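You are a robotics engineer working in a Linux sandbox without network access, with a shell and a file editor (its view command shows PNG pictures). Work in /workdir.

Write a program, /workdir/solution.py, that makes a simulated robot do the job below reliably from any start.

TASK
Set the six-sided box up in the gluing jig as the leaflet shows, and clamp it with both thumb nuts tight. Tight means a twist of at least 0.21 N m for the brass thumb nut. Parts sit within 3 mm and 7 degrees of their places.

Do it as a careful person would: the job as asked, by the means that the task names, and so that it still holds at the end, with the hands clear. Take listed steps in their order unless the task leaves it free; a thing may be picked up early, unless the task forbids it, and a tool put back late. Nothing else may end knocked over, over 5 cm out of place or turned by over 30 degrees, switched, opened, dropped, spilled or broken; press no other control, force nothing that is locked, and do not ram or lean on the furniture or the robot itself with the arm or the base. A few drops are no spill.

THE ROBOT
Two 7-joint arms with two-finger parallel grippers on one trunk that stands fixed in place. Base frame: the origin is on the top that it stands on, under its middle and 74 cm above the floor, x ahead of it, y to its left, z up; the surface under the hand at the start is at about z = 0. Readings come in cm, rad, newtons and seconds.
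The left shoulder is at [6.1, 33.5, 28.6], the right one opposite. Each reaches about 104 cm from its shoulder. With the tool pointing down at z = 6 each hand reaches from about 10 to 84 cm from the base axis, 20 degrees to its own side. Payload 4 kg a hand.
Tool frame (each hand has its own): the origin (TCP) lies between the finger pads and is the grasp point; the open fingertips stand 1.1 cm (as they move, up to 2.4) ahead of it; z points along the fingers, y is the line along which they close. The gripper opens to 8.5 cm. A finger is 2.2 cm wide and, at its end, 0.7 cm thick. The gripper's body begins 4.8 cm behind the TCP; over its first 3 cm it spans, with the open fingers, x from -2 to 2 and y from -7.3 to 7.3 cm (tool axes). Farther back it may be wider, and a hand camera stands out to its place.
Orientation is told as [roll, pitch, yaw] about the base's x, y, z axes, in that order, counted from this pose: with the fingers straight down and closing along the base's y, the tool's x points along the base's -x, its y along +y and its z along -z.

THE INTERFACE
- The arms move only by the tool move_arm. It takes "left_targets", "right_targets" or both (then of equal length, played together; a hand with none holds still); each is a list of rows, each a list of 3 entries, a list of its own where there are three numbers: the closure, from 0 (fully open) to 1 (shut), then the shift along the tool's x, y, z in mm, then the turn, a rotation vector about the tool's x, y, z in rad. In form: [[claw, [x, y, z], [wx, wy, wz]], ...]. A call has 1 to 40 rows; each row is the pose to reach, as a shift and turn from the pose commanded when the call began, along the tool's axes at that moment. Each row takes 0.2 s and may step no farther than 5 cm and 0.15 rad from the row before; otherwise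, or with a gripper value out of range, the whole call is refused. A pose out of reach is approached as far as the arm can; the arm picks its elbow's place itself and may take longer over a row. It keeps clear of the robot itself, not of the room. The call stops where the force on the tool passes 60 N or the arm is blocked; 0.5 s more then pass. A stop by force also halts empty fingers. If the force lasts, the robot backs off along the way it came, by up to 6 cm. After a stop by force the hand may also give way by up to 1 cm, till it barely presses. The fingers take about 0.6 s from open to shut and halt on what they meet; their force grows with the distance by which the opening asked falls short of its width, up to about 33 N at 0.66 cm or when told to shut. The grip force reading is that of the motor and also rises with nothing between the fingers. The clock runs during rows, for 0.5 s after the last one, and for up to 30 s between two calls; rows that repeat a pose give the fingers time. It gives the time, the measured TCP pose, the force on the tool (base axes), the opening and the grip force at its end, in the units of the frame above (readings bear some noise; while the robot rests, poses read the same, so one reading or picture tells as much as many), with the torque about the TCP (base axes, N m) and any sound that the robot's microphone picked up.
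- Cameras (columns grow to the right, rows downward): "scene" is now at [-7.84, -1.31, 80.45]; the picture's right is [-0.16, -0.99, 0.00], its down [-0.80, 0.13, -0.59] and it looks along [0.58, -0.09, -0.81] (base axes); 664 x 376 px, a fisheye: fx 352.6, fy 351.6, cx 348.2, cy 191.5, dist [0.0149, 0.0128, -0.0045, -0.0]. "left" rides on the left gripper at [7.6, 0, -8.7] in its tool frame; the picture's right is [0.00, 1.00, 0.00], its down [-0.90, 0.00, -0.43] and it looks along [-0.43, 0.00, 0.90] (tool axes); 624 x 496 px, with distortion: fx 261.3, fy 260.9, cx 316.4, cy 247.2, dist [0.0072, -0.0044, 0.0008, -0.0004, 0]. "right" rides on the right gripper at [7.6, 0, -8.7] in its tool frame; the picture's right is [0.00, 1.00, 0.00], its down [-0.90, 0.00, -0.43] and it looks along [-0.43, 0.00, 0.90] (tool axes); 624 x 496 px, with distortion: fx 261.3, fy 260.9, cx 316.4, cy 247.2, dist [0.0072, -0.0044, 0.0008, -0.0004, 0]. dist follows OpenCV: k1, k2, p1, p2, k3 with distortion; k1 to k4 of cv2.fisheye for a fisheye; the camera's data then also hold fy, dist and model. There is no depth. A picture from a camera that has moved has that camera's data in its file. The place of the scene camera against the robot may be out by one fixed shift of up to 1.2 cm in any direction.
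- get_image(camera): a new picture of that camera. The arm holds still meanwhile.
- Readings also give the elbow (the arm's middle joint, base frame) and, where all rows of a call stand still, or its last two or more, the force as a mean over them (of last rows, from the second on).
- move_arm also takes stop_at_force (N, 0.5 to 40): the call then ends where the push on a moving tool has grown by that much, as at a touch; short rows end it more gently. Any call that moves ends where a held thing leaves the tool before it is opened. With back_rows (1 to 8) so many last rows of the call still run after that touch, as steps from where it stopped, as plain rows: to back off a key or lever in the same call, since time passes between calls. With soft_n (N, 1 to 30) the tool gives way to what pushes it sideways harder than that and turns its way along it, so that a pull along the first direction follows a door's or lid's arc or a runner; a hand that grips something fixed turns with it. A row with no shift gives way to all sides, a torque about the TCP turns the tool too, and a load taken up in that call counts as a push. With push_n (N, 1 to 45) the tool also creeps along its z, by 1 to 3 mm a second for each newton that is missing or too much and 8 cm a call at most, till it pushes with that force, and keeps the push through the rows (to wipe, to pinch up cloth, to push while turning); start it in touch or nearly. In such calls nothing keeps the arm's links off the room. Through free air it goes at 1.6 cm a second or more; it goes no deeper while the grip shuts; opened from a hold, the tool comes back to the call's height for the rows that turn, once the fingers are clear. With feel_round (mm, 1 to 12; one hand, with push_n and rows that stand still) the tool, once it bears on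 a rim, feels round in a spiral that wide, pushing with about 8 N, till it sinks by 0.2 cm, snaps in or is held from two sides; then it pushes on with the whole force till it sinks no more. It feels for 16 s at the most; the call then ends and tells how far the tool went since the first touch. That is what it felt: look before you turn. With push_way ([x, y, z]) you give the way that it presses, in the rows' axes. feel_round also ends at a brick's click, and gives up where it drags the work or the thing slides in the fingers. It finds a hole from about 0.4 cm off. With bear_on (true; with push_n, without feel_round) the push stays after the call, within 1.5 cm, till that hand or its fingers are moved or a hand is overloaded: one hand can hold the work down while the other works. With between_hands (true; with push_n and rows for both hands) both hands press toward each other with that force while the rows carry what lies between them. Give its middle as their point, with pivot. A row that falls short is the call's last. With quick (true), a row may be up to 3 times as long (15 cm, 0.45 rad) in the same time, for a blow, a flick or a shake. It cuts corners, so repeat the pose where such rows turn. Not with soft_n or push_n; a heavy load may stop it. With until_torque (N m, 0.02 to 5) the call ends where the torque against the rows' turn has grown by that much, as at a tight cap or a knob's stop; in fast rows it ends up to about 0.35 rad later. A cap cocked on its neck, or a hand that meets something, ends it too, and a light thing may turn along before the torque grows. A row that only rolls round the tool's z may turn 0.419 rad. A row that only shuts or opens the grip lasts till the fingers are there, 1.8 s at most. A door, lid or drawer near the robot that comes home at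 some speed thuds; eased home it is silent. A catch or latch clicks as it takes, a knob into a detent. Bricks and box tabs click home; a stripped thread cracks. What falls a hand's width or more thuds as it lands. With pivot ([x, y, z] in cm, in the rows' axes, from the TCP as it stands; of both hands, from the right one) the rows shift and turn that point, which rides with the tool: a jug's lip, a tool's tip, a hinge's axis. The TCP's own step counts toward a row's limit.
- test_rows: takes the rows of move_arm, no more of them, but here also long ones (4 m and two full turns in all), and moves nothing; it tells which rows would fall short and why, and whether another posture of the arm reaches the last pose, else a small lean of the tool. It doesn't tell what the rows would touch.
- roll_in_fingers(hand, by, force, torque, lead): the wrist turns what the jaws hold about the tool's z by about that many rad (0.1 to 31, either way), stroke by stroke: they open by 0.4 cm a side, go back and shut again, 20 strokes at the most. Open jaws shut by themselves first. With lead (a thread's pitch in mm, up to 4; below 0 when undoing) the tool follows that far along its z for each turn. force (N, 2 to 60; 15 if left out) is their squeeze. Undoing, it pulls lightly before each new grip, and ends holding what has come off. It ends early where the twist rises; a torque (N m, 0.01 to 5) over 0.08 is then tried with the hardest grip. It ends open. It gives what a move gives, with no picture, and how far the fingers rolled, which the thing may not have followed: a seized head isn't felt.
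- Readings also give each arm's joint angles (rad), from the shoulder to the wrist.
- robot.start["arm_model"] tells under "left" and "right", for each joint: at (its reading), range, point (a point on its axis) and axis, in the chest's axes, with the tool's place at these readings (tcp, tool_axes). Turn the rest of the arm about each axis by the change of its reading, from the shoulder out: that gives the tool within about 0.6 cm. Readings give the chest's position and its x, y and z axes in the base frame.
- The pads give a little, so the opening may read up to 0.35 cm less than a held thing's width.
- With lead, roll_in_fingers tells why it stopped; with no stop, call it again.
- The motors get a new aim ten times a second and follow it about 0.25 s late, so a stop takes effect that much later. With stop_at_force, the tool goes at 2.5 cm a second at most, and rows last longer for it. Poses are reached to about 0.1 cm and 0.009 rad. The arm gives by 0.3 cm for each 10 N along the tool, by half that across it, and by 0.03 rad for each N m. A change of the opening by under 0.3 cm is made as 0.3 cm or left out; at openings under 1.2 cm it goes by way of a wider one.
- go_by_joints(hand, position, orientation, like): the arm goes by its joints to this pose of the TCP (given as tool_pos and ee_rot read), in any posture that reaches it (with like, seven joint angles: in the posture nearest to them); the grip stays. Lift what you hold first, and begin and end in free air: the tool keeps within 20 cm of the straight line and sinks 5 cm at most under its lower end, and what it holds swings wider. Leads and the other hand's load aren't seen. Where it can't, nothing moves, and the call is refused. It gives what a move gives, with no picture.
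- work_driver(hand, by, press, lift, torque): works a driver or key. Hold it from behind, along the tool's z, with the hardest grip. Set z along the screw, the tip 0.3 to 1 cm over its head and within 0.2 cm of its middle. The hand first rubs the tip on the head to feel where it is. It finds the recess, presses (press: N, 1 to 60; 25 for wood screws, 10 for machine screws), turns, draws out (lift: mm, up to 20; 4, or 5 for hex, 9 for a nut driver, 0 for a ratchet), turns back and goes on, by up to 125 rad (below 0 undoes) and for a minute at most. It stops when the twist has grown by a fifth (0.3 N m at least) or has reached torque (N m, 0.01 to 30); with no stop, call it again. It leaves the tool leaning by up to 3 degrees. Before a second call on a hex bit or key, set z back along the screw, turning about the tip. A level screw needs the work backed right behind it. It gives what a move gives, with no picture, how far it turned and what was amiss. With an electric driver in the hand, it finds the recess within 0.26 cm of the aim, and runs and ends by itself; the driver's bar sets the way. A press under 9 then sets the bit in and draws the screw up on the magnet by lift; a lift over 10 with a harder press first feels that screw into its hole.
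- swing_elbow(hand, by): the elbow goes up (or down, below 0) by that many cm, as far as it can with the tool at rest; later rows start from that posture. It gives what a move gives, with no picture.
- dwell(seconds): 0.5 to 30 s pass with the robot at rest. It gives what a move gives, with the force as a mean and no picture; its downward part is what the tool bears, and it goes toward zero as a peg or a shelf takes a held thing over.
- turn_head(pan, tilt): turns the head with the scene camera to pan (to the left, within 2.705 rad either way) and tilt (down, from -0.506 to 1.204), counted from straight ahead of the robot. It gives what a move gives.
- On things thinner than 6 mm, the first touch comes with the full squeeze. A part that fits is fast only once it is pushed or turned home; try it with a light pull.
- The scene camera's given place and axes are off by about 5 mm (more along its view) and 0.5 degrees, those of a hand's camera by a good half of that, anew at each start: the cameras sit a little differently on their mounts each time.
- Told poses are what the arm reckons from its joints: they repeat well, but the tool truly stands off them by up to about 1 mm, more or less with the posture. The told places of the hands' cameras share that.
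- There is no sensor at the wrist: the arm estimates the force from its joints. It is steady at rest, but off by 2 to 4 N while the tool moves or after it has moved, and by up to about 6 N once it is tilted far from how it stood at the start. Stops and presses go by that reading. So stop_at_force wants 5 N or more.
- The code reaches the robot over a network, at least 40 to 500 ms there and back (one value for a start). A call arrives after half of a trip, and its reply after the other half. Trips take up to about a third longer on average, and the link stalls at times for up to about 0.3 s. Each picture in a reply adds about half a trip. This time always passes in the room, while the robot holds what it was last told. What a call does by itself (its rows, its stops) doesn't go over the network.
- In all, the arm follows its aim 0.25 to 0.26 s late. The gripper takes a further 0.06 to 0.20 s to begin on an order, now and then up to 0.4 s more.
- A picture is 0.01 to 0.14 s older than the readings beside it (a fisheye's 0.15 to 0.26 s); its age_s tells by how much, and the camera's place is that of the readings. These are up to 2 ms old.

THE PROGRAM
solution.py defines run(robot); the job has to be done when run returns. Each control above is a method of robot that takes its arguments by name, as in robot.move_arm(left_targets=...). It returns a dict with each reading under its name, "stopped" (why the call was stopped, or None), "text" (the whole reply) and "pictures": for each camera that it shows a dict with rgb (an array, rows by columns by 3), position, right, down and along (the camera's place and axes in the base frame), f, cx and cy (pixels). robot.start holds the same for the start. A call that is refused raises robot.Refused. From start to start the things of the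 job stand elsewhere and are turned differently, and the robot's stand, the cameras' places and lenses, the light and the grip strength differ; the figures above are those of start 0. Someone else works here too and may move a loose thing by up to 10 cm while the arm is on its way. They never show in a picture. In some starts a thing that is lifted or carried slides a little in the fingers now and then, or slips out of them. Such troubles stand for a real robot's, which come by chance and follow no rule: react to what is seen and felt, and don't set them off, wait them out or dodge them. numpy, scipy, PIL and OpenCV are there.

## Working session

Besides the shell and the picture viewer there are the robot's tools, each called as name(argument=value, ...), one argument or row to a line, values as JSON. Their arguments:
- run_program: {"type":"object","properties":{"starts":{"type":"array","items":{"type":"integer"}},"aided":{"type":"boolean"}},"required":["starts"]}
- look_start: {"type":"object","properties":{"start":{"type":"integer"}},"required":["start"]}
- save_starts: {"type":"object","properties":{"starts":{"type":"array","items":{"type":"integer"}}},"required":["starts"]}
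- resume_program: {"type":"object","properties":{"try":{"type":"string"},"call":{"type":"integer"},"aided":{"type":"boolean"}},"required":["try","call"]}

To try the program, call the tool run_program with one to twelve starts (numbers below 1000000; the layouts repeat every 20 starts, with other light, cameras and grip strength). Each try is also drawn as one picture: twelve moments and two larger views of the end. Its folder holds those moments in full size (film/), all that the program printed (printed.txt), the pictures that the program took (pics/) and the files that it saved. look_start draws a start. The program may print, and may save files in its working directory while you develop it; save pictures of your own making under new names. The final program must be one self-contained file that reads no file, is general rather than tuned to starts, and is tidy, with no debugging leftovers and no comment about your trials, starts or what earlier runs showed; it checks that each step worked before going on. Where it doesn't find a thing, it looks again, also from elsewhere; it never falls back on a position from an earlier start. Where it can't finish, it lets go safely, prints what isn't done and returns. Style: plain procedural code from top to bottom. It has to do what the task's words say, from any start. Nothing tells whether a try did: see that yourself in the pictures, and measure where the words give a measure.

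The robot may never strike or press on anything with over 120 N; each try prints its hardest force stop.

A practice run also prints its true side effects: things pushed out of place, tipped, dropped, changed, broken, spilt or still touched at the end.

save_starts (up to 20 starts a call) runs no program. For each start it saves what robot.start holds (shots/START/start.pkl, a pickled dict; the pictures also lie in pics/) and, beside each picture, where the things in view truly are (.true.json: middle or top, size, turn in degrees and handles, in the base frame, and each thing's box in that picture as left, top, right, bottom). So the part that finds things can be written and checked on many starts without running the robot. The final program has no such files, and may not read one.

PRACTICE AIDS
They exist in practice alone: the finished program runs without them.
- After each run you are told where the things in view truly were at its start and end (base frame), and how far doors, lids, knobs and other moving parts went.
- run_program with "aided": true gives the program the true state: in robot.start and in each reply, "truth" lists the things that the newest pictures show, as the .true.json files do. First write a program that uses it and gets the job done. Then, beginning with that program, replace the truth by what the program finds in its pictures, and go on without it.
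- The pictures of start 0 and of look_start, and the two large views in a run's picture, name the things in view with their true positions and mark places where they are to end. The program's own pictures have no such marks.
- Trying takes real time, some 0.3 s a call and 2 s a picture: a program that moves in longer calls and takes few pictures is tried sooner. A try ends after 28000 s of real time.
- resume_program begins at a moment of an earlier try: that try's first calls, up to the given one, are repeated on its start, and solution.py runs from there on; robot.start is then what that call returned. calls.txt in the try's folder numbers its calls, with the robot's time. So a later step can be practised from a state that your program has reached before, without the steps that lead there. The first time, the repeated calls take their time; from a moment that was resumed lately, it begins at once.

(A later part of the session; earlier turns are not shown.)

```bash
cd /workdir && cat src/a_geo.py src/b_arm.py
```

```text
"""Sets the six-sided box up in the gluing jig and clamps it with both thumb nuts.

The leaflet's order: six walls, six corner blocks, bottom board, pressing pad, clamp bar, two nuts.
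Every part is found by fitting its edges to pictures of the hand cameras, measured again in the
fingers, set in its place by feel and then checked by eye.

Lengths are in cm and angles in degrees (joints in rad). A pose is a 4 x 4 matrix. Once the jig is
found, poses are told in its frame: the origin on the bench under its middle, x away from the robot,
the studs along y.
"""
import functools
import itertools

import cv2
import numpy as np
from numpy.linalg import inv, norm
from scipy.optimize import least_squares
from scipy.spatial.transform import Rotation


# ---------------------------------------------------------------- geometry

def frame(x=0.0, y=0.0, z=0.0, yaw=0.0, pitch=0.0, roll=0.0):
    pose = np.eye(4)
    pose[:3, :3] = Rotation.from_euler("xyz", [roll, pitch, yaw], degrees=True).as_matrix()
    pose[:3, 3] = x, y, z
    return pose


def twist(vector):
    """The pose given by a shift and a rotation vector."""
    pose = np.eye(4)
    pose[:3, :3] = cv2.Rodrigues(np.array(vector[3:], float))[0]
    pose[:3, 3] = vector[:3]
    return pose


def untwist(pose):
    return np.r_[pose[:3, 3], Rotation.from_matrix(pose[:3, :3]).as_rotvec()]


def moved(pose, points):
    return np.asarray(points, float) @ pose[:3, :3].T + pose[:3, 3]


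def raised(pose, by):
    return frame(z=by) @ pose


def gap(one, other):
    """How far two poses are apart: the distance and the angle."""
    step = untwist(inv(one) @ other)
    return norm(step[:3]), np.degrees(norm(step[3:]))


def near(one, other, length, angle):
    return np.all(np.less(gap(one, other), (length, angle)))


def heading_of(direction):
    return np.degrees(np.arctan2(direction[1], direction[0]))


def box(x, y, z):
    """A box from its ranges, as its middle's pose and its half sizes."""
    low, high = np.array([x, y, z], float).T
    return frame(*(low + high) / 2), (high - low) / 2


def placed(pose, boxes):
    return [(pose @ middle, half) for middle, half in boxes]


def swollen(boxes, by):
    return [(middle, half + by) for middle, half in boxes]


def corners(boxes):
    signs = np.array(list(itertools.product((-1, 1), repeat=3)))
    return np.vstack([moved(middle, signs * half) for middle, half in boxes])


def skin(boxes, step=0.7):
    """Points all over the faces of boxes."""
    points = []
    for middle, half in boxes:
        axes = [np.linspace(-1, 1, int(2 * size / step) + 2) for size in half]
        grid = np.stack(np.meshgrid(*axes), -1).reshape(-1, 3)
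        points.append(moved(middle, grid[np.abs(grid).max(1) == 1] * half))
    return np.vstack(points)


def distance(points, boxes):
    """Each point's distance from the nearest box, below 0 inside one."""
    if not boxes:
        return np.full(len(points), 99.0)
    middles, halves = (np.array(each) for each in zip(*boxes))
    out = np.abs((points - middles[:, None, :3, 3]) @ middles[:, :3, :3]) - halves[:, None]
    outside = np.maximum(out, 0)
    inside = np.minimum(np.maximum(np.maximum(out[..., 0], out[..., 1]), out[..., 2]), 0)
    return (np.sqrt(np.einsum("bpk,bpk->bp", outside, outside)) + inside).min(0)


def hidden(place, points, boxes):
    """Which points lie behind a box, as seen from a place."""
    covered, nearly = np.zeros(len(points), bool), 1 - 0.3 / norm(points - place, axis=1)
    for middle, half in boxes:
        start, way = (place - middle[:3, 3]) @ middle[:3, :3], (points - place) @ middle[:3, :3] + 1e-9
        one, other = (-half - start) / way, (half - start) / way
        enters, leaves = np.minimum(one, other).max(1), np.maximum(one, other).min(1)
        covered |= (enters < leaves) & (enters > 0) & (enters < nearly)
    return covered


def polygon(radius, sides):
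    turn = np.arange(sides) * 2 * np.pi / sides
    return radius * np.c_[np.cos(turn), np.sin(turn)]


def hexagon(half_width):
    return polygon(half_width / np.cos(np.pi / 6), 6)


def oblong(half_x, half_y):
    return np.array([(half_x, half_y), (-half_x, half_y), (-half_x, -half_y), (half_x, -half_y)])


def hex_boxes(half_width, z):
    side = half_width * np.tan(np.pi / 6)
    slab = box((-side, side), (-half_width, half_width), z)
    return [(frame(yaw=yaw) @ slab[0], slab[1]) for yaw in (0, 60, 120)]


def solid(layers, step):
    """Samples of the edges of a solid whose outline is given at several heights.

    A row holds a point, the edge's direction and the normals of the two faces that meet there,
    each as long as its face is wide.
    """
    rings = [np.c_[outline, np.full(len(outline), z)] for z, outline in layers]
    count, outline = len(rings[0]), layers[0][1]
    sides = [np.cross(np.roll(low, -1, 0) - low, high - low) for low, high in zip(rings, rings[1:])]
    top = np.tile([0, 0, np.prod(np.ptp(outline, axis=0))], (count, 1))
    faces = [-top] + sides + [top]
    lines = [(ring[i], ring[(i + 1) % count], faces[k][i], faces[k + 1][i])
             for k, ring in enumerate(rings) for i in range(count)]
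    lines += [(rings[k][i], rings[k + 1][i], faces[k + 1][i - 1], faces[k + 1][i])
              for k in range(len(sides)) for i in range(count)]
    rows = []
    for start, end, one, other in lines:
        length = norm(end - start)
        number = max(2 if start[2] == end[2] and count < 10 else 1, round(length / step))
        rows += [np.r_[start + (end - start) * (i + 0.5) / number, np.r_[end - start, one, other] / length]
                 for i in range(number)]
    return np.array(rows)


def rim(outline, z, step, facing=1):
    """Samples of an outline that shows from above (or from below, with facing -1)."""
    rows = solid([(z - 1, outline), (z, outline)], step)
    rows = rows[rows[:, 2] == z]
    rows[:, 6:9] = rows[:, 9:12] = 0, 0, 9 * facing
    return rows


def turned(pose, rows):
    """Edge samples carried to a pose."""
    rows = (rows.reshape(-1, 3) @ pose[:3, :3].T).reshape(-1, 12)
    rows[:, :3] += pose[:3, 3]
    return rows


# ---------------------------------------------------------------- the jig, the parts and the bench

STUD_Y, STUD_TOP, WALL_TOP = 9.8, 11.2, 5.7
SIDES = [frame(yaw=30 + 60 * k) for k in range(6)]
TIPS = [frame(yaw=60 * k) for k in range(6)]


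def block_outline(apex):
    half = np.array([(0.9, 0.9), (0.48, 1.3), (-apex - 0.75, 1.3)])
    return np.vstack([half, (-apex, 0), half[::-1] * [1, -1]])


def holes(radius, height, places=(0,)):
    return np.vstack([turned(frame(x), rim(polygon(radius, 12), z, 1, facing))
                      for x in places for z, facing in ((0, -1), (height, 1))])


# A part's frame lies in the middle of its foot (a block's at its hole, with the notch toward -x).
EDGES = {
    "jig": np.vstack([rim(hexagon(4.83), 2.6, 0.7), rim(oblong(10, 12.5), 1.2, 2.5)]
                     + [turned(side @ frame(5.845), rim(oblong(0.38, 1.22), 2.6, 0.7)) for side in SIDES]
                     + [turned(frame(y=y), rim(polygon(radius, sides), z, 1))
                        for y in (-STUD_Y, STUD_Y) for radius, sides, z in ((0.3, 6, STUD_TOP), (0.82, 12, 8.95))]),
    "leaflet": turned(frame(pitch=-61) @ frame(15.3), rim(oblong(15.3, 21.3), 0, 1.5)),
    "wall": solid([(0, oblong(2.85, 0.15)), (4.5, oblong(2.85, 0.15))], 0.3),
    "block": np.vstack([solid([(0, block_outline(0.88)), (0.4, block_outline(1.16)), (5.1, block_outline(1.16)),
                               (5.5, block_outline(0.88))], 0.4), holes(0.41, 5.5)]),
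    "board": solid([(0, hexagon(5.3)), (0.3, hexagon(5.3))], 0.5),
    "pad": np.vstack([solid([(0, hexagon(5.2)), (0.9, hexagon(5.2))], 0.6), rim(polygon(1.78, 20), 2.9, 1)]),
    "bar": np.vstack([solid([(0, oblong(11.5, 1.3)), (1.3, oblong(11.5, 1.3))], 0.6),
                      holes(0.48, 1.3, (-STUD_Y, STUD_Y))]),
    "nut": np.vstack([solid([(0.6, polygon(1.495, 24)), (1.7, polygon(1.495, 24))], 0.45), holes(0.42, 1.7),
                      rim(polygon(0.91, 16), 0, 1, -1)]),
}
BOXES = {
    "wall": [box((-2.85, 2.85), (-0.15, 0.15), (0, 4.5))],
    "block": [box((-1.9, 0.9), (-1.3, 1.3), (0, 5.5))],
    "board": hex_boxes(5.3, (0, 0.3)),
    "pad": hex_boxes(5.2, (0, 0.9)) + hex_boxes(1.7, (0.9, 2.9)),
    "bar": [box((-11.5, 11.5), (-1.3, 1.3), (0, 1.3))],
    "nut": hex_boxes(1.4, (0, 1.7)),
}
# What of a part may hide its own edges.
BODY = {"block": [box((-1.0, 0.45), (-1.25, 1.25), (0.05, 5.45))]
        + [box((-1.75, -1.0), side, (0.4, 5.1)) for side in ((1.17, 1.25), (-1.25, -1.17))],
        "nut": hex_boxes(0.78, (0.05, 0.6))}
SEATS = {
    "wall": [side @ frame(5.15, 0, 1.2, yaw=90) for side in SIDES],
    "block": [tip @ frame(7.4, 0, 1.2) for tip in TIPS],
    "board": [frame(z=WALL_TOP)],
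    "pad": [frame(z=6.0)],
    "bar": [frame(z=8.9, yaw=90)],
    "nut": [frame(0, y, 10.2) for y in (-STUD_Y, STUD_Y)],
}
HAND = {"wall": "left", "block": "right", "board": "left", "pad": "left", "bar": "right", "nut": "right"}
OTHER = {"left": "right", "right": "left"}

# What is fixed to the bench with the jig, as zones to keep out of.
BENCH_TOP = [box((-44, 40), (-65, 120), (-20, 0))]
JIG_BOXES = (
    [box((-10, 10), (-12.5, 12.5), (0, 1.2))] + hex_boxes(4.9, (1.2, 2.6))
    + [(side @ frame(5.8, 0, 1.9), np.array([0.45, 1.2, 0.7])) for side in SIDES]
    + [(tip @ frame(7.4, 0, 2.9), np.array([0.35, 0.35, 1.7])) for tip in TIPS]
    + [box((-r, r), (y - r, y + r), (1.2, top))
       for y in (-STUD_Y, STUD_Y) for r, top in ((0.8, 9), (0.4, STUD_TOP))])
LEAFLET_BOXES = [(frame(pitch=29) @ frame(4, 0, 15.3), np.array([4, 21.3, 15.3])), box((8, 20), (-21.3, 21.3), (0, 15))]
ROBOT_BOXES = [box((-10, 6), (-5.5, 5.5), (0, 90))] + [box((1.2, 10.8), (y - 4.8, y + 4.8), (0, 24)) for y in (-33, 33)]
RACK_SLOTS = -6 + 3.6 * np.arange(6)
ROOM_BOXES = [
    box((-8.1, 14.1), (17, 22), (0, 2)),                                        # rack of the walls
    box((-6.2, -1.8), (30, 37), (0, 2)),                                        # holder of the board
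    box((-11, 19), (44.3, 120), (0, 12)),                                       # the neighbouring kit
    box((17, 37), (68, 120), (0, 27)),                                          # its leaflet
    box((-60, 60), (-90, -63), (0, 150)),                                       # side wall
    box((37.3, 60), (-90, 120), (0, 150)),                                      # back wall
]


# ---------------------------------------------------------------- what is known while the job runs

STATE = {}


def begin(robot):
    STATE.clear()
    STATE.update(robot=robot, reading=robot.start, model=robot.start["arm_model"],
                 chest=np.array(robot.start["chest position"], float), fixed=[], lost=None,
                 loose={kind: [] for kind in SEATS}, seated={kind: {} for kind in SEATS})
    for hand in OTHER:
        STATE[hand] = {"jig": np.eye(4), "mount_error": np.eye(4), "aim": None, "load": None,
                       "barred": [], "bench_colour": None, "opening": reading(hand, "width")}
        STATE[hand]["mount"] = inv(tool(hand)) @ camera_pose(robot.start["pictures"][hand])


def reading(hand, name):
    return STATE["reading"][f"{hand}_{name}"]


def command(control, **arguments):
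    """Calls a control of the robot, keeps its readings and tells why it stopped, if it did."""
    try:
        STATE["reading"] = getattr(STATE["robot"], control)(**arguments)
    except STATE["robot"].Refused as refusal:
        return f"refused: {refusal}"
    return STATE["reading"]["stopped"]


def refused(stopped):
    return bool(stopped) and stopped.startswith("refused")


def touched(stopped):
    return bool(stopped) and "as much as was asked" in stopped


def standing():
    """The boxes of all that is fixed to the bench, the robot's own feet included."""
    return placed(inv(STATE["right"]["jig"]), ROBOT_BOXES) + STATE["fixed"]


def obstacles(without=None):
    """The boxes of all that stands on the bench."""
    boxes = standing()
    for kind in SEATS:
        for pose in STATE["loose"][kind] + list(STATE["seated"][kind].values()):
            if pose is not without:
                boxes += placed(pose, BOXES[kind])
    return boxes


# ---------------------------------------------------------------- the arms

DOWN = np.diag([-1.0, 1.0, -1.0, 1.0])
JOINT_LIMITS = np.array([2.8, 2.0, 2.8, 2.46, 2.0, 1.92, 2.8])


def tool_at(x, y, z, heading, lean=0.0):
    """A pose of the tool with the fingers down. Its camera looks toward the heading; lean tips the wrist that way."""
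    return frame(x, y, z, yaw=heading, pitch=lean) @ DOWN


def tool(hand):
    told = frame(*reading(hand, "tool_pos"), *np.degrees(reading(hand, "ee_rot"))[::-1]) @ DOWN
    return inv(STATE[hand]["jig"]) @ told


def joints(hand):
    return np.array(reading(hand, "joint angles"), float)


def forward(hand, angles):
    """The tool's pose at these joint angles, and a point and the direction of each joint's axis."""
    model = STATE["model"][hand]
    pose = inv(STATE[hand]["jig"])
    pose[:3, 3] += pose[:3, :3] @ STATE["chest"]
    points, axes = [], []
    for axis, point, turn in zip(np.array(model["axis"]), np.array(model["point"]), angles - model["at"]):
        points.append(moved(pose, point))
        axes.append(pose[:3, :3] @ axis)
        step = twist(np.r_[0, 0, 0, axis / norm(axis) * turn])
        step[:3, 3] = point - step[:3, :3] @ point
        pose = pose @ step
    end = np.eye(4)
    end[:3, :3], end[:3, 3] = np.transpose(model["tool_axes"]), model["tcp"]
    return pose @ end, np.array(points), np.array(axes)


def posture(hand, pose):
    """Joint angles for a pose with the elbow upright over the line from shoulder to wrist, or None."""
    told = STATE[hand]["jig"] @ pose
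    out = moved(told, [0, 0, -31]) - STATE["chest"] - STATE["model"][hand]["point"][1]
    if not 25 < norm(out) < 72:
        return None
    swing = np.arctan2(out[1], out[0]) * np.sign(STATE["model"][hand]["axis"][0][2])
    elbow = np.arccos((out @ out - 42.1 ** 2 - 31.4 ** 2) / (2 * 42.1 * 31.4))
    shoulder = np.arccos(out[2] / norm(out)) - np.arcsin(31.4 * np.sin(elbow) / norm(out))
    angles = np.array([swing, shoulder, 0, elbow, 0, 0, 0])
    _, _, axes = forward(hand, angles)
    forearm = axes[4] * np.sign(axes[4] @ (inv(STATE[hand]["jig"])[:3, :3] @ out + [0, 0, -20]))
    bend = np.cross(forearm, pose[:3, 2])
    angles[4] = np.arctan(np.cross(axes[5], bend) @ axes[4] / (axes[5] @ bend + 1e-9))
    angles[5] = np.arctan2(forward(hand, angles)[2][5] @ bend, forearm @ pose[:3, 2])
    reached, _, axes = forward(hand, angles)
    angles[6] = np.arctan2(np.cross(reached[:3, 0], pose[:3, 0]) @ axes[6], reached[:3, 0] @ pose[:3, 0])
    return solved(hand, pose, angles, JOINT_LIMITS)


def solved(hand, pose, angles, limits):
    """Joint angles for a pose, near the given ones and within limits, or None."""
    for _ in range(20):
        reached, points, axes = forward(hand, angles)
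        turn = cv2.Rodrigues(pose[:3, :3] @ reached[:3, :3].T)[0].ravel()
        error = np.r_[(pose - reached)[:3, 3] / 30, turn]
        if np.abs(error).max() < 2e-3:
            return angles if np.all(np.abs(angles) < limits) else None
        slopes = np.r_[np.cross(axes, reached[:3, 3] - points).T / 30, axes.T]
        slopes[:, 2] *= 0.05
        angles = angles + slopes.T @ np.linalg.solve(slopes @ slopes.T + 2e-4 * np.eye(6), error)
    return None


def fingertip(opening):
    """How far the fingertips stand ahead of the tool's origin."""
    return np.sqrt(5.75 ** 2 - (opening / 2 - 0.55) ** 2) - 3.3


@functools.lru_cache(maxsize=None)
def fingers(opening):
    """The boxes of the fingers and their linkage in the tool's frame."""
    inner, tip = opening / 2, fingertip(opening)
    knuckle = np.interp(opening, [0, 2.6, 4.3, 8.5], [5.7, 6.1, 6.3, 6.4]), np.interp(opening, [0, 8.5], [-6.2, -8.7])
    boxes = [box((-1.1, 1.1), (inner, inner + 0.75), (tip - 0.7, tip)),
             box((-1.1, 1.1), (inner, inner + 1.3), (tip - 4.2, tip - 0.7)),
             box((-1.4, 1.4), (inner, inner + 3.1), (tip - 5.5, tip - 4.2))]
    for start, end, half_width in (((inner + 2.5, tip - 5), knuckle, 1.2), ((inner + 0.7, tip - 4.6), (1.3, -7.7), 1.95)):
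        (y, z), (dy, dz) = np.add(start, end) / 2, np.subtract(end, start)
        boxes.append((frame(0, y, z, roll=np.degrees(np.arctan2(dz, dy))),
                      np.array([half_width, np.hypot(dy, dz) / 2 + 0.4, 0.65])))
    return boxes + placed(frame(yaw=180), boxes)


@functools.lru_cache(maxsize=None)
def hand_balls(opening):
    """The hand as balls (x, y, z, radius) in the tool's frame: fingers, body, camera and wrist."""
    points = skin(fingers(opening))
    body = [(0, -2, -8.3, 2.3), (0, 2, -8.3, 2.3), (0, 0, -12.5, 4.5), (-3.8, 0, -10.2, 2.9), (8.3, 0, -10, 2.6),
            (5.2, 0, -11.8, 1.6), (0, 0, -17, 4.5), (5, -2, -17.5, 3.2), (5, 2, -17.5, 3.2), (0, 0, -22, 4.8),
            (0, 0, -27, 5), (0, 0, -31, 6)]
    return np.vstack([np.c_[points, np.zeros(len(points))], body])


def arm_balls(hand, angles):
    _, points, _ = forward(hand, angles)
    line = np.vstack([np.linspace(points[1], points[3], 9), np.linspace(points[3], points[5], 7)])
    return np.c_[line, np.full(len(line), 5.5)]


def hand_room(pose, opening, boxes):
    """The least distance of a hand from the boxes and, but for its fingers, from the bench."""
    balls = hand_balls(round(opening, 1))
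    points, thin = moved(pose, balls[:, :3]), balls[:, 3] == 0
    near = [one for one in boxes if norm(one[0][:3, 3] - pose[:3, 3]) < norm(one[1]) + 14]
    thick = distance(points[~thin], boxes + BENCH_TOP) - balls[~thin, 3]
    return min(distance(points[thin], near).min(), thick.min())


def arm_room(hand, angles):
    balls = arm_balls(hand, angles)[3:]
    return (distance(balls[:, :3], standing()) - balls[:, 3]).min()


def arms_apart(hand, pose, angles):
    """The least distance between this arm, in the given posture, and the other one as it stands."""
    both = []
    for side, at, posed in ((hand, pose, angles), (OTHER[hand], tool(OTHER[hand]), joints(OTHER[hand]))):
        balls = np.vstack([hand_balls(0.0)[-12:], (0, 0, -3, 6)])
        balls[:, :3] = moved(at, balls[:, :3])
        both.append(np.vstack([balls, arm_balls(side, posed)]))
    one, other = both
    return (norm(one[:, None, :3] - other[:, :3], axis=2) - one[:, None, 3] - other[:, 3]).min()


def aim(hand):
    """The pose that the hand was last told to take."""
    told = STATE[hand]["aim"]
    return tool(hand) if told is None else inv(STATE[hand]["jig"]) @ told


def play(hand, poses, **options):
    """Runs poses as rows of move_arm and tells why the arm stopped, if it did."""
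    claw = 1 - min(STATE[hand]["opening"], 8.5) / 8.5
    for first in range(0, len(poses), 40):
        if STATE[hand]["load"] and not still_held(hand):
            return "dropped"
        chunk = poses[first:first + 40]
        start = aim(hand)
        steps = [untwist(inv(start) @ pose) for pose in chunk]
        rows = [[claw, (step[:3] * 10).tolist(), step[3:].tolist()] for step in steps]
        stopped = command("move_arm", **{f"{hand}_targets": rows}, **options)
        STATE[hand]["aim"] = STATE[hand]["jig"] @ chunk[-1]
        if stopped or gap(tool(hand), chunk[-1])[0] > 1:
            way = [pose for one, other in zip([start] + chunk, chunk) for pose in line(one, other, 0.03)] + [start]
            nearest = min(way, key=lambda pose: norm((pose - tool(hand))[:3, 3]))
            STATE[hand]["aim"] = STATE[hand]["jig"] @ nearest if touched(stopped) else None
            return stopped or "fell short"
    return None


def line(start, end, pace, turn=7.0):
    """Poses on the straight way from one pose to another, at most pace and turn apart."""
    length, angle = gap(start, end)
    step = untwist(inv(start) @ end)
    count = int(max(length / pace, angle / turn)) + 1
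    return [start @ twist(step * k / count) for k in range(1, count + 1)]


def slide(hand, pose, pace=2.0, **options):
    return play(hand, line(aim(hand), pose, pace) + [pose], **options)


def set_opening(hand, opening):
    STATE[hand]["opening"] = opening
    if abs(reading(hand, "width") - opening) > 0.1:
        play(hand, [aim(hand)] * 2)


def jump(hand, pose, angles):
    """Goes by the joints to a pose and a posture."""
    told = STATE[hand]["jig"] @ pose
    orientation = Rotation.from_matrix((told @ DOWN)[:3, :3]).as_euler("xyz")
    stopped = command("go_by_joints", hand=hand, position=told[:3, 3].tolist(), orientation=orientation.tolist(),
                      like=angles.tolist())
    STATE[hand]["aim"] = None if stopped else told
    return stopped


def room_at(hand, angles, boxes):
    """How far the hand, its load and its arm keep from other things in a posture, and that arm from the other."""
    pose, load = forward(hand, angles)[0], STATE[hand]["load"]
    carried = skin(placed(pose @ load["grip"], BOXES[load["kind"]]), 1.0) if load else pose[None, :3, 3]
    return np.array([hand_room(pose, reading(hand, "width"), boxes), distance(carried, boxes + BENCH_TOP).min(),
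                     arm_room(hand, angles), arms_apart(hand, pose, angles)])


def swing(one, other, step):
    return np.linspace(one, other, int(np.abs((other - one) * (4, 4, 2, 3, 2, 2, 1)).max() / step) + 2)[1:]


def route(hand, first, last):
    """Postures through which the arm can swing freely from the first to the last, or None."""
    boxes, limits = obstacles(), np.max([JOINT_LIMITS, np.abs(first) + 0.05], axis=0)
    ends, chance = [(angles, room_at(hand, angles, boxes)) for angles in (first, last)], np.random.default_rng(0)

    def clear(angles):
        needed = np.min([room - 0.15 + 2.5 * max(norm(angles - end) - 0.1, 0) for end, room in ends], axis=0)
        return np.all(room_at(hand, angles, boxes) > np.minimum(needed, 1.2))

    def free(one, other):
        return all(map(clear, chance.permutation(swing(one, other, 0.2))))

    def shortened(way):
        if len(way) == 1:
            return []
        far = next(k for k in range(len(way) - 1, 0, -1) if k == 1 or free(way[0], way[k]))
        return [way[far]] + shortened(way[far:])

    if free(first, last):
        return [last]
    for level in (15, 19, 24, 30):
        poses = [forward(hand, angles)[0] for angles in (first, last)]
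        way = [first] + [solved(hand, raised(pose, max(0, level - pose[2, 3])), angles, limits)
                         for pose, angles in zip(poses, (first, last))] + [last]
        if all(angles is not None for angles in way) and all(free(way[k], way[k + 1]) for k in (1, 0, 2)):
            return shortened(way)
    trees = [[first]], [[last]]
    for _ in range(900):
        via = first + (last - first) * chance.uniform(-0.1, 1.1) + chance.normal(size=7) * (0.4, 0.3, 0, 0.4, 0.5, 0.5, 0.8)
        if np.any(np.abs(via) > limits) or forward(hand, via)[0][2, 2] > -0.4:
            continue
        ways = [min(tree, key=lambda way: norm(way[-1] - via)) for tree in trees]
        for tree, way in zip(trees, ways):
            tree += [way + [angles] for angles in list(itertools.takewhile(clear, swing(way[-1], via, 0.2)))[-1:]]
        if all(np.allclose(tree[-1][-1], via) for tree in trees):
            return shortened(ways[0] + [via] + ways[1][::-1])
    return None


def creep(hand, pose, angles):
    """Goes to a posture in short steps, by rows where need be, as long as the arm keeps to its way."""
    for step in swing(joints(hand), angles, 0.5):
        stopped = jump(hand, forward(hand, step)[0], step)
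        if refused(stopped):
            stopped = slide(hand, forward(hand, step)[0])
        if stopped or np.abs(joints(hand) - step).max() > 0.3 or arm_room(hand, joints(hand)) < 1:
            return stopped or "strayed"
    return slide(hand, pose)


def travel(hand, pose):
    """Takes the hand to a pose in free air, round all that is in the way. Tells whether it got there."""
    last = None if pose is None else posture(hand, pose)
    way = None if last is None else route(hand, joints(hand), last)
    for angles in way or ():
        target = pose if angles is last else forward(hand, angles)[0]
        stopped = jump(hand, target, angles)
        if refused(stopped):
            stopped = creep(hand, target, angles)
        if stopped or (STATE[hand]["load"] and not still_held(hand)):
            return False
    return way is not None


def still_held(hand):
    return reading(hand, "width") > 0.12 and abs(reading(hand, "width") - STATE[hand]["load"]["width"]) < 0.35
```

```bash
cd /workdir && cat src/c_see.py src/e_move.py
```

```text
# ---------------------------------------------------------------- pictures

def camera_pose(picture):
    pose = np.eye(4)
    axes = np.transpose([picture["right"], picture["down"], picture["along"]])
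    pose[:3, :3], pose[:3, 3] = Rotation.from_matrix(axes).as_matrix(), picture["position"]
    return pose


def look(hand):
    return as_view(hand, STATE["robot"].get_image(camera=hand)["pictures"][hand], reading(hand, "width"))


def as_view(hand, picture, opening):
    """A picture with what the fitting needs: its lens, the slopes of its colours and where the fingers hide things."""
    image = np.asarray(picture["rgb"], np.float32)
    view = {"hand": hand, "told": camera_pose(picture), "image": cv2.GaussianBlur(image, (0, 0), 0.6),
            "lens": (picture["f"], picture["fy"], picture["cx"], picture["cy"], *picture["dist"][:4])}
    soft = cv2.GaussianBlur(image, (0, 0), 1.0)
    dx, dy = (cv2.Sobel(soft, cv2.CV_32F, *order, scale=1 / 8) for order in ((1, 0), (0, 1)))
    view["slopes"] = cv2.GaussianBlur(np.dstack([dx * dx, dx * dy, dy * dy]).reshape(*dx.shape[:2], 3, 3).sum(3),
                                      (0, 0), 0.7)
    view["field"] = np.zeros(image.shape[:2], np.uint8)
    view["field"][4:int(picture["cy"] + 0.62 * picture["fy"]), 4:-4] = 1
    into_camera = inv(STATE[hand]["mount"] @ STATE[hand]["mount_error"])
    view["fingers"], view["free"] = placed(into_camera, swollen(fingers(round(opening, 1)), 0.1)), view["field"].copy()
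    for one in view["fingers"]:
        hull = cv2.convexHull(np.round(to_pixels(view, corners([one]))).astype(np.int32))
        cv2.fillConvexPoly(view["free"], hull, 0)
    return view


def eye(view):
    """Where the camera truly was."""
    return inv(STATE[view["hand"]]["jig"]) @ view["told"] @ STATE[view["hand"]]["mount_error"]


def tool_of(view):
    return inv(STATE[view["hand"]]["jig"]) @ view["told"] @ inv(STATE[view["hand"]]["mount"])


def to_pixels(view, points):
    """Points in the camera's frame as columns and rows."""
    fx, fy, cx, cy, k1, k2, p1, p2 = view["lens"]
    depth = np.maximum(points[..., 2], 0.5)
    x, y = points[..., 0] / depth, points[..., 1] / depth
    r2 = np.minimum(x * x + y * y, 3)
    gain = 1 + r2 * (k1 + r2 * k2)
    return np.stack([fx * (x * gain + 2 * p1 * x * y + p2 * (r2 + 2 * x * x)) + cx,
                     fy * (y * gain + 2 * p2 * x * y + p1 * (r2 + 2 * y * y)) + cy], -1)


def sample(image, pixels):
    column = np.clip(pixels[..., 0] + 0.5, 0, image.shape[1] - 1).astype(int)
    return image[np.clip(pixels[..., 1] + 0.5, 0, image.shape[0] - 1).astype(int), column]


def in_sight(view, points, rows):
    """For edge samples in the camera's frame: their pixels, their normals there and which of them face the camera."""
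    pixels = to_pixels(view, points)
    along = rows[:, 3:5] * points[..., 2:] - points[..., :2] * rows[:, 5:6]
    across = along[..., ::-1] * [1, -1] / (norm(along, axis=-1, keepdims=True) + 1e-9)
    away = norm(points, axis=-1)
    one, other = (-view["lens"][0] * (points * rows[:, k:k + 3]).sum(-1) / away ** 2 for k in (6, 9))
    bend = (rows[:, 6:9] * rows[:, 9:12]).sum(1) / norm(rows[:, 6:9], axis=1) / norm(rows[:, 9:12], axis=1)
    crease = (np.minimum(one, other) > 2.2) & ((bend < 0.9) | (norm(rows[:, 6:9], axis=1) > 8.9))
    return pixels, across, ((one * other < 0) | crease) & (points[..., 2] > 1)


def nearest_edges(view, pixels, across, reach):
    """Looks across each sample for the steepest change of colour: how far off it is, and whether there is one."""
    steps = np.arange(-reach - 1, reach + 1.01, 0.5)
    profile = 0
    for side in (-1.2, 0, 1.2):
        spots = (pixels + side * across[:, ::-1] * [1, -1])[:, None] + steps[:, None] * across[:, None]
        profile = profile + cv2.remap(view["image"], spots.astype(np.float32), None, cv2.INTER_LINEAR) / 3
    slope, steps = norm(profile[:, 2:] - profile[:, :-2], axis=2), steps[2:-2]
    before, here, after = slope[:, :-2], slope[:, 1:-1], slope[:, 2:]
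    peaks = np.where((here >= before) & (here >= after) & (here > 3.5), np.sqrt(here), 0)
    best = np.arange(len(pixels)), np.argmax(peaks * np.exp(-(steps / reach) ** 2), 1)
    bow = np.minimum(before[best] - 2 * here[best] + after[best], -1e-6)
    return steps[best[1]] + 0.25 * (before[best] - after[best]) / bow, peaks[best] > 0


def fit(views, shape, pose, slack, cover=(), tint=None, pivot=None, reaches=(4, 2.5, 1.5, 1.5), mount_slack=(0,) * 6):
    """Moves a shape from its guessed pose till its edges lie on those of the pictures.

    slack tells how far it may be off, along and about the pivot's axes. Gives the pose, the share of
    its visible edges that were found and the change of the camera's mount.
    """
    pivot = frame(*pose[:3, 3]) if pivot is None else pivot
    sigma = np.r_[slack[:3], np.radians(slack[3:]), mount_slack[:3], np.radians(mount_slack[3:])]
    free, change = np.flatnonzero(sigma), np.zeros(12)
    eyes, rest, edges = [eye(view) for view in views], inv(pivot) @ pose, EDGES[shape]

    def relative(camera, change):
        return inv(camera @ twist(change[6:])) @ pivot @ twist(change[:6]) @ rest

    def misses(change):
        return np.concatenate([((to_pixels(view, moved(relative(camera, change), points)) - target) * across).sum(1)
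                               for view, camera, points, target, across in matches])

    for reach in reaches:
        matches, visible = [], 0
        for view, camera in zip(views, eyes):
            rows = turned(relative(camera, change), edges)
            pixels, across, shown = in_sight(view, rows[:, :3], rows)
            shown &= sample(view["field"], pixels) > 0
            screens = view["fingers"] + placed(inv(camera), cover) + placed(relative(camera, change), BODY.get(shape, ()))
            shown[shown] = ~hidden(np.zeros(3), rows[shown, :3], screens)
            if shown.any():
                pixels, across, visible = pixels[shown], across[shown], visible + shown.sum()
                shift, found = nearest_edges(view, pixels, across, reach)
                if tint and reach < 2:
                    found &= np.any([sample(tinted(view, tint), pixels + side * across) for side in (-2, 2)], axis=0)
                matches.append((view, camera, edges[shown][found, :3],
                                (pixels + shift[:, None] * across)[found], across[found]))
        if visible < 8:
            return pose, 0.0, np.eye(4)
        for _ in range(3):
            error = misses(change)
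            slopes = np.transpose([(misses(change + 1e-4 * np.eye(12)[k]) - error) / 1e-4 for k in free])
            weighted = slopes.T * 4 / (1 + (3.5 * error / reach) ** 2)
            change[free] -= np.linalg.solve(weighted @ slopes + np.diag(sigma[free] ** -2.0),
                                            weighted @ error + change[free] / sigma[free] ** 2)
    return pivot @ twist(change[:6]) @ rest, (np.abs(misses(change)) < 0.8).sum() / visible, twist(change[6:])


def scan(view, shape, pose, shifts):
    """How well the picture's edges match a shape at a pose, for each of many shifts of it."""
    into_camera = inv(eye(view))
    rows = turned(into_camera @ pose, np.random.default_rng(0).permutation(EDGES[shape])[:140])
    scores = []
    for chunk in np.array_split(shifts @ into_camera[:3, :3].T, len(shifts) // 1500 + 1):
        pixels, across, facing = in_sight(view, rows[:, :3] + chunk[:, None], rows)
        shown = facing & (sample(view["free"], pixels) > 0)
        xx, xy, yy = np.moveaxis(sample(view["slopes"], pixels), -1, 0)
        steep = xx * across[..., 0] ** 2 + 2 * xy * across[..., 0] * across[..., 1] + yy * across[..., 1] ** 2
        strength = np.maximum(np.sqrt(np.abs(steep)) - np.sqrt(np.abs(xx + yy - steep)), 0)
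        scores.append((shown * strength / (strength + 5)).sum(1) / np.maximum(shown.sum(1), 0.5 * facing.sum(1) + 1))
    return np.concatenate(scores)


def best_match(view, shape, poses, shifts):
    """Each pose at the shift that suits the picture best, with its score, the best first."""
    scores = [scan(view, shape, pose, shifts) for pose in poses]
    return sorted(((one.max(), frame(*shifts[one.argmax()]) @ pose) for one, pose in zip(scores, poses)),
                  key=lambda match: -match[0])


def grid(xs, ys, zs=(0,)):
    return np.stack(np.meshgrid(xs, ys, zs), -1).reshape(-1, 3).astype(float)


def span(reach, step):
    count = int(reach / step)
    return np.arange(-count, count + 1) * step


def tinted(view, tint):
    """Where the picture may show a material, judged by its colour against the bench's."""
    if tint not in view:
        bench = STATE[view["hand"]]["bench_colour"]
        soft = cv2.GaussianBlur(view["image"], (0, 0), 1.8 if tint == "green" else 1)
        red, green, blue = np.moveaxis(np.log((soft + 4) / (bench + 4)), -1, 0)
        warm, yellow = red - green, green - blue
        mask = {"red": (warm > 0.45) & (yellow < 0.25),
                "brass": (yellow > 0.5) | ((green > 0.3) & (yellow > 0.15) & (warm < 0.08)),
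                "green": (yellow - warm > 0.044) & (yellow < 0.3) & (warm < 0.03) | (green < -0.45) & (warm < 0.05),
                "wood": (yellow > 0.15) & (warm > -0.02) & (warm < 0.4) & (green > -0.3),
                "card": (yellow > 0.06) & (yellow < 0.32) & (warm > 0) & (warm < 0.25)}[tint]
        if tint == "brass":
            glare = (soft[..., 1] > 225) & (green > 0.2)
            mask |= glare & (cv2.dilate(mask.astype(np.uint8), np.ones((31, 31))) > 0)
        view[tint] = cv2.morphologyEx(mask.astype(np.uint8), cv2.MORPH_CLOSE, np.ones((5, 5))) > 0
    return view[tint]


# ---------------------------------------------------------------- choosing a grip

def grip_at(point, heading, lean, depth, width, cost=0.0):
    """A way to hold a part: the tool's pose in the part's frame, with the point that deep between the fingertips."""
    return {"tool": tool_at(*point, heading, lean) @ frame(z=depth - fingertip(width)), "width": width,
            "cost": cost + abs(lean) / 20}


def low_grip(x, heading, lean, width, foot, cost=0.0):
    """A grip whose lowest finger corner stands at a given height."""
    return grip_at((x, 0, foot + 1.1 * abs(np.sin(np.radians(lean)))), heading, lean, 0, width, cost)


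LEANS = (0, 10, -10, 20, -20, 30, -30, 40, -40, 48, -48)
# The grips with which a part can be set in the jig.
GRIPS = {
    "wall": [low_grip(x, heading, lean, 0.3, foot, abs(x) / 3 + 4 * (foot - 2.2))
             for x in (0, -1.4, 1.4) for heading in (0, 180) for lean in LEANS[:7] for foot in (2.2, 2.6)],
    "block": [grip_at((-0.45, 0, 4.5), heading, lean, 0.9, 2.6) for heading in (0, 180) for lean in LEANS[:9]],
    "board": [dict(one, tool=frame(z=0.15, yaw=side, roll=-90) @ one["tool"], cost=one["cost"] + abs(side) / 30)
              for one in (grip_at((0, 0, 4.5), heading, lean, 1.0, 0.3, abs(lean) / 5)
                          for heading in (0, 180) for lean in LEANS[:5]) for side in (0, 60, -60)],
    "pad": [low_grip(0, heading, lean, 3.55, 1.2) for heading in range(0, 360, 30) for lean in LEANS[:5]],
    "bar": [low_grip(x, heading, lean, 2.6, 0.25, abs(x) / 1.5)
            for x in (0, -1.5, 1.5, -3, 3) for heading in (0, 180) for lean in LEANS[:7]],
    "nut": [low_grip(0, heading, 0, 2.9, 0.35) for heading in range(0, 360, 30)],
}
# Further grips, good enough to move a part to another place on the bench.
SHIFTING_GRIPS = {
    "block": [grip_at((-0.5, 0, 4.3), heading, lean, 1.2, width, cost) for lean in LEANS
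              for heading, width, cost in ((0, 2.6, 0), (180, 2.6, 0), (90, 2.8, 0.5), (270, 2.8, 0.5))]
    + [dict(one, tool=inv(stand) @ one["tool"]) for stand, width in zip(LYING["block"], (2.6, 2.8, 2.6))
       for one in (low_grip(x, heading, lean, width, 0.25, 0.5 + abs(x))
                   for x in (0, -1.2, 1.2) for heading in (0, 180) for lean in LEANS)],
    "pad": [low_grip(0, heading, lean, 3.55, 1.2) for heading in range(0, 360, 30) for lean in LEANS[:9]],
    "bar": [low_grip(x, heading, lean, 2.6, 0.25, abs(x) / 1.5)
            for x in (0, -2.5, 2.5, -5, 5) for heading in (0, 180) for lean in LEANS],
    "nut": [dict(one, tool=side @ frame(yaw=heading) @ one["tool"])
            for side, inward, foot in ((frame(), 0.4, 0.28), (UPSIDE_DOWN, 0.68, 0.2))
            for one in (low_grip(-inward * np.sin(np.radians(lean)), 0, lean, 2.9, foot) for lean in LEANS)
            for heading in range(0, 360, 30)],
}
SYMMETRIES = {
    "wall": [frame(), frame(yaw=180)],
    "block": [frame(), frame(z=5.5, roll=180)],
    "board": [frame(yaw=yaw) @ side for yaw in range(0, 360, 60) for side in (frame(), frame(z=0.3, roll=180))],
    "pad": [frame(yaw=yaw) for yaw in range(0, 360, 60)],
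    "bar": [frame(), frame(yaw=180)],
    "nut": [frame(), frame(yaw=180)],
}
SPARE = 1.4         # how much wider than a part the fingers open around it
HOVER = 7.0         # how high over its grip the hand takes its last look


def downward(pose):
    return pose[2, 2] < -0.55


def reach_cost(hand, pose, width, boxes):
    """What speaks against coming straight down to a pose, or None where it can't be done."""
    if not downward(pose) or corners(placed(pose, fingers(width)))[:, 2].min() < 0.05 \
            or any(near(pose, one, 2, 15) for one in STATE[hand]["barred"]):
        return None
    low = posture(hand, pose)
    high = None if low is None else posture(hand, raised(pose, HOVER))
    if high is None or np.abs(low - high).max() > 0.7:
        return None
    rooms = [hand_room(raised(pose, lift), width + SPARE, boxes) for lift in (0, 1.5, 3, 5)]
    rooms.append(hand_room(raised(pose, HOVER), 8.5, boxes))
    for_arm = min(arm_room(hand, low), arm_room(hand, high))
    if min(rooms) < 0.1 or min(for_arm, arms_apart(hand, pose, low)) < 1:
        return None
    return (6 * max(0, 0.9 - min(rooms)) + 0.5 * max(0, 5 - for_arm) + 3 * max(0, abs(low[6]) - 2.3)
            + 0.05 * abs(low[6] - joints(hand)[6]))


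def plan(hand, parts, goals, grips):
    """The best part to take, the grip to take it with and the goal to bring it to, or None."""
    best, arrivals = None, {}
    for grip in sorted(grips, key=lambda one: one["cost"]):
        if best and grip["cost"] > best["cost"]:
            break
        for part in parts:
            pose = part @ grip["tool"]
            cost = None if abs(pose[2, 1]) > 0.3 else reach_cost(hand, pose, grip["width"], obstacles(without=part))
            if cost is None:
                continue
            for number, goal in enumerate(goals):
                key = id(grip), number
                if key not in arrivals:
                    arrivals[key] = reach_cost(hand, goal @ grip["tool"], grip["width"], obstacles())
                if arrivals[key] is not None and (best is None or grip["cost"] + cost + arrivals[key] < best["cost"]):
                    best = {"cost": grip["cost"] + cost + arrivals[key], "hand": hand, "part": part, "grip": grip,
                            "goal": goal}
    return best


def free_places(hands, kind, stand):
    """Yields, place by place, the poses in which a part could rest free on the bench within the hands' easy reach."""
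    places, boxes, strain = grid(np.arange(-20, 25, 4), np.arange(-40, 40, 4)), obstacles(), 0
    for hand in hands:
        away = places - moved(inv(STATE[hand]["jig"]), STATE["chest"] + STATE["model"][hand]["point"][1])
        strain = strain + np.abs(norm(away[:, :2], axis=1) - 42) + 0.3 * np.abs(away[:, 1])
    for place in places[np.argsort(strain)]:
        poses = [frame(*place, yaw=yaw) @ stand for yaw in range(0, 360, 30)]
        poses = [pose for pose in poses if distance(skin(placed(pose, BOXES[kind]), 1.5), boxes).min() > 2.5]
        if poses:
            yield poses


def plan_shift(hand, kind, goals):
    """A way to move a part to a place from which it can be brought to one of the goals, or None.

    A fallen part is stood up by that move if it can be; else it is brought to lie so that a later move can do that.
    """
    parts, grips, onward = STATE["loose"][kind], SHIFTING_GRIPS[kind], []
    stands = [stand for stand in LYING.get(kind, ()) for part in parts if lying(kind, part)
              and any(downward(part @ grip["tool"]) and downward(stand @ grip["tool"]) for grip in grips)]
    for stand in [frame()] + stands:
        first, next_move = [], (onward, grips) if lying(kind, stand) else (goals, GRIPS[kind])
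        for poses in itertools.islice(free_places({hand, HAND[kind]}, kind, stand), 6):
            handy = [pose @ turn for pose in poses if plan(HAND[kind], [pose], *next_move) for turn in SYMMETRIES[kind]]
            move, first = plan(hand, parts, handy, grips), first or handy
            if move:
                return move
        parts, onward = [part for part in parts if lying(kind, part)], onward + first
    return None


# ---------------------------------------------------------------- picking up and setting down

def forget(kind, part):
    STATE["loose"][kind] = [one for one in STATE["loose"][kind] if one is not part]


def look_again(views, kind, part):
    """The pose of a loose part in close pictures, or None if it is no longer about there."""
    shifts, guesses, middle = grid(span(0.6, 0.1), span(0.6, 0.1)), [part], middle_of(kind, part)
    quarters = (0, 180, 90, 270) if kind == "block" and not lying(kind, part) else (0,)
    sides = (frame(), UPSIDE_DOWN) if kind == "nut" else (frame(),)
    for quarter, turn, side in itertools.product(quarters, (0, -4, 4), sides):
        guess = frame(*middle, yaw=quarter + turn) @ frame(*-middle) @ part @ side
        scores = sum(scan(view, kind, guess, shifts) for view in views)
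        guesses.append(frame(*shifts[scores.argmax()]) @ guess)
    pose, support = max((fit_loose(views, kind, guess, obstacles(without=part)) for guess in guesses),
                        key=lambda one: one[1])
    return pose if support > 0.5 else None


def pick(hand, kind, part, grip):
    """Looks at a part from close by, grips it and lifts it. Tells whether it is in the hand."""
    above, views = raised(part @ grip["tool"], HOVER), []
    set_opening(hand, 8.5)
    if grip["width"] < 1 or lying(kind, part):
        facing = heading_of(above[:, 1])
        if travel(hand, sighting(hand, middle_of(kind, part), 21, (facing, facing + 180), (10, 0, 20, -25, -40), 20)):
            views.append(look(hand))
    if not travel(hand, above):
        STATE[hand]["barred"].append(part @ grip["tool"])
        return False
    found = look_again(views + [look(hand)], kind, part)
    forget(kind, part)
    STATE["lost"] = part[:3, 3]
    if found is not None and gap(found, part)[1] > 45:
        STATE["loose"][kind].append(found)
    elif found is not None:
        load = {"kind": kind, "width": grip["width"], "origin": found}
        return take_hold(hand, found @ grip["tool"], dict(load, grip=inv(grip["tool"])))
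    return False


def take_hold(hand, pose, load):
    """Comes straight down to a pose, grips what is there and lifts it. Tells whether it is in the hand."""
    set_opening(hand, load["width"] + SPARE)
    if slide(hand, raised(pose, HOVER - 2)) or slide(hand, pose, 0.5, stop_at_force=10):
        if not near(tool(hand), pose, 0.4, 2):
            slide(hand, raised(pose, HOVER))
            return False
        slide(hand, raised(tool(hand), 0.2))
    set_opening(hand, 0)
    offset = (inv(pose) @ tool(hand))[:3, 3] * [1, 0, 1]
    STATE[hand]["load"] = dict(load, grip=frame(*-offset) @ load["grip"])
    if not still_held(hand):
        let_go(hand)
        return False
    slide(hand, raised(pose, 2), 0.7)
    slide(hand, raised(pose, HOVER))
    return still_held(hand)


def find_in_fingers(hand, view):
    """The held part's pose as a picture shows it, where it may have slid in the fingers, or None."""
    load, own = STATE[hand]["load"], view["hand"] == hand
    kind, at = load["kind"], tool_of(view) if own else tool(hand)
    pivot, expected, spin = at @ frame(z=1.5), at @ load["grip"], 3 if kind == "pad" else 0
    cover = [] if own else placed(at, swollen(fingers(0.3), 0.15))
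    loose = 0.3, 0.05, 0.3, 0, 3, spin
    pose, support, _ = fit([view], kind, expected, (0.06, 0.04, 0.03, 0, 0.5, spin) if own else loose, cover, None, pivot)
    if support < 0.85 and not (own and load["width"] < 1):
        tilted, least = [pivot @ frame(pitch=tilt) @ inv(pivot) @ expected for tilt in span(24, 2)], support + 0.08
        for _, guess in best_match(view, kind, tilted, grid(span(1.2, 0.1), [0], span(1.6, 0.1)) @ at[:3, :3].T)[:3]:
            other, better, _ = fit([view], kind, guess, loose, cover, None, pivot)
            if better > max(least, support):
                pose, support = other, better
    return pose if support > 0.5 else None


def measure_grip(hand, view):
    """Takes over the grip that a picture shows. The other hand's picture counts only for a plain slide."""
    load, pose = STATE[hand]["load"], find_in_fingers(hand, view)
    if pose is None:
        return False
    if view["hand"] == hand:
        load["grip"] = inv(tool_of(view)) @ pose
        return True
    grip = inv(tool(hand)) @ pose
    grip[1, 3] = load["grip"][1, 3]
    off = gap(grip, load["grip"])
    if off[0] > 0.25 or off[1] > 1.5:
        load["grip"] = grip
    return True


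def jig_in(view):
    """Where a close picture shows the jig, which takes up the arm's small errors in this posture."""
    load = STATE[view["hand"]]["load"]
    cover = obstacles() + placed(tool_of(view) @ load["grip"], BOXES[load["kind"]])
    pose, support, _ = fit([view], "jig", np.eye(4), (0.1, 0.1, 0, 0, 0, 0.2), cover, reaches=(3, 2, 1.5))
    return pose if support > 0.5 else np.eye(4)


def holding(hand, part):
    """The tool's pose that brings the held part to a pose."""
    return part @ inv(STATE[hand]["load"]["grip"])


def short_of(hand, goal):
    """How far the held part stands above its goal."""
    return tool(hand)[2, 3] - holding(hand, goal)[2, 3]


def let_go(hand, rise=HOVER):
    load, STATE[hand]["load"] = STATE[hand]["load"], None
    set_opening(hand, load["width"] + SPARE)
    slide(hand, raised(aim(hand), rise))


def feel_for_seat(hand, centre, half_turns, breadth):
    """Presses the held part lightly on what stopped it and rubs it round a spiral. Tells whether it sank."""
    start = aim(hand)
    slide(hand, raised(start, -0.2), 0.1)
    level = tool(hand)[2, 3]
    pressed = frame(*(centre - start)[:2, 3], min(-0.2, level - 0.22 - start[2, 3])) @ start
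    along = np.cross(centre[:3, 1], (0, 0, 1))[:2], centre[:2, 1]
    for half_turn in half_turns:
        turns = np.linspace(half_turn, half_turn + 1, 5 + half_turn)[1:] - 0.5
        offsets = (0.06 + 0.035 * turns)[:, None] * np.c_[np.sin(np.pi * turns), breadth * np.cos(np.pi * turns)] @ along
        if play(hand, [frame(*offset) @ pressed for offset in offsets]):
            return False
        if tool(hand)[2, 3] < level - 0.12:
            slide(hand, frame(*(tool(hand) - aim(hand))[:2, 3]) @ aim(hand))
            return True
    return False


def lower_into(hand, goal, outward, entry):
    """Brings the held part down beside its seat, in to the entry and then home. Tells whether it felt home."""
    thin, half_turns = STATE[hand]["load"]["width"] < 1, iter(range(10))
    above = holding(hand, raised(goal, entry + 0.3))
    beside = frame(*outward) @ above
    if slide(hand, raised(beside, 1.2), 1.0, stop_at_force=10) or \
            play(hand, line(aim(hand), beside, 0.4) + line(beside, above, 0.15), stop_at_force=10):
        return False
    for _ in range(7):
        before, here = short_of(hand, goal), aim(hand)
        depth = here[2, 3] - holding(hand, goal)[2, 3] + 0.12
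        first = raised(here, -min(depth, 0.55))
        play(hand, line(here, first, 0.08) + line(first, raised(here, -depth), 0.16), stop_at_force=7 if thin else 10)
        short = short_of(hand, goal)
        if not still_held(hand):
            return False
        if short < 0.22 or before - 0.15 < short < max(0.35, 0.42 * entry):
            return True
        if short > min(before - 0.15, entry - 0.5) and not feel_for_seat(hand, above, half_turns, 0.5 if thin else 1):
            return False
    return False


def set_down(hand, goal):
    """Carries the held part to a free place, lowers it till it rests and lets go. Tells whether that worked."""
    kind = STATE[hand]["load"]["kind"]
    if not travel(hand, holding(hand, raised(goal, 4))):
        STATE[hand]["barred"].append(holding(hand, goal))
        return False
    measure_grip(hand, look(hand))
    lower_into(hand, goal, (0, 0), 1.4)
    if not still_held(hand):
        return False
    let_go(hand)
    STATE["loose"][kind].append(goal @ SYMMETRIES[kind][1] if goal[2, 2] < -0.8 else goal)
    return True


def empty_hands():
    """Puts back what a hand still holds, and notes where a part was lost that it holds no more."""
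    for hand in OTHER:
        load = STATE[hand]["load"]
        if load and still_held(hand):
            slide(hand, raised(aim(hand), 3), 0.7)
            set_down(hand, load["origin"])
        if STATE[hand]["load"]:
            STATE["lost"] = tool(hand)[:3, 3]
            let_go(hand, 3)
```

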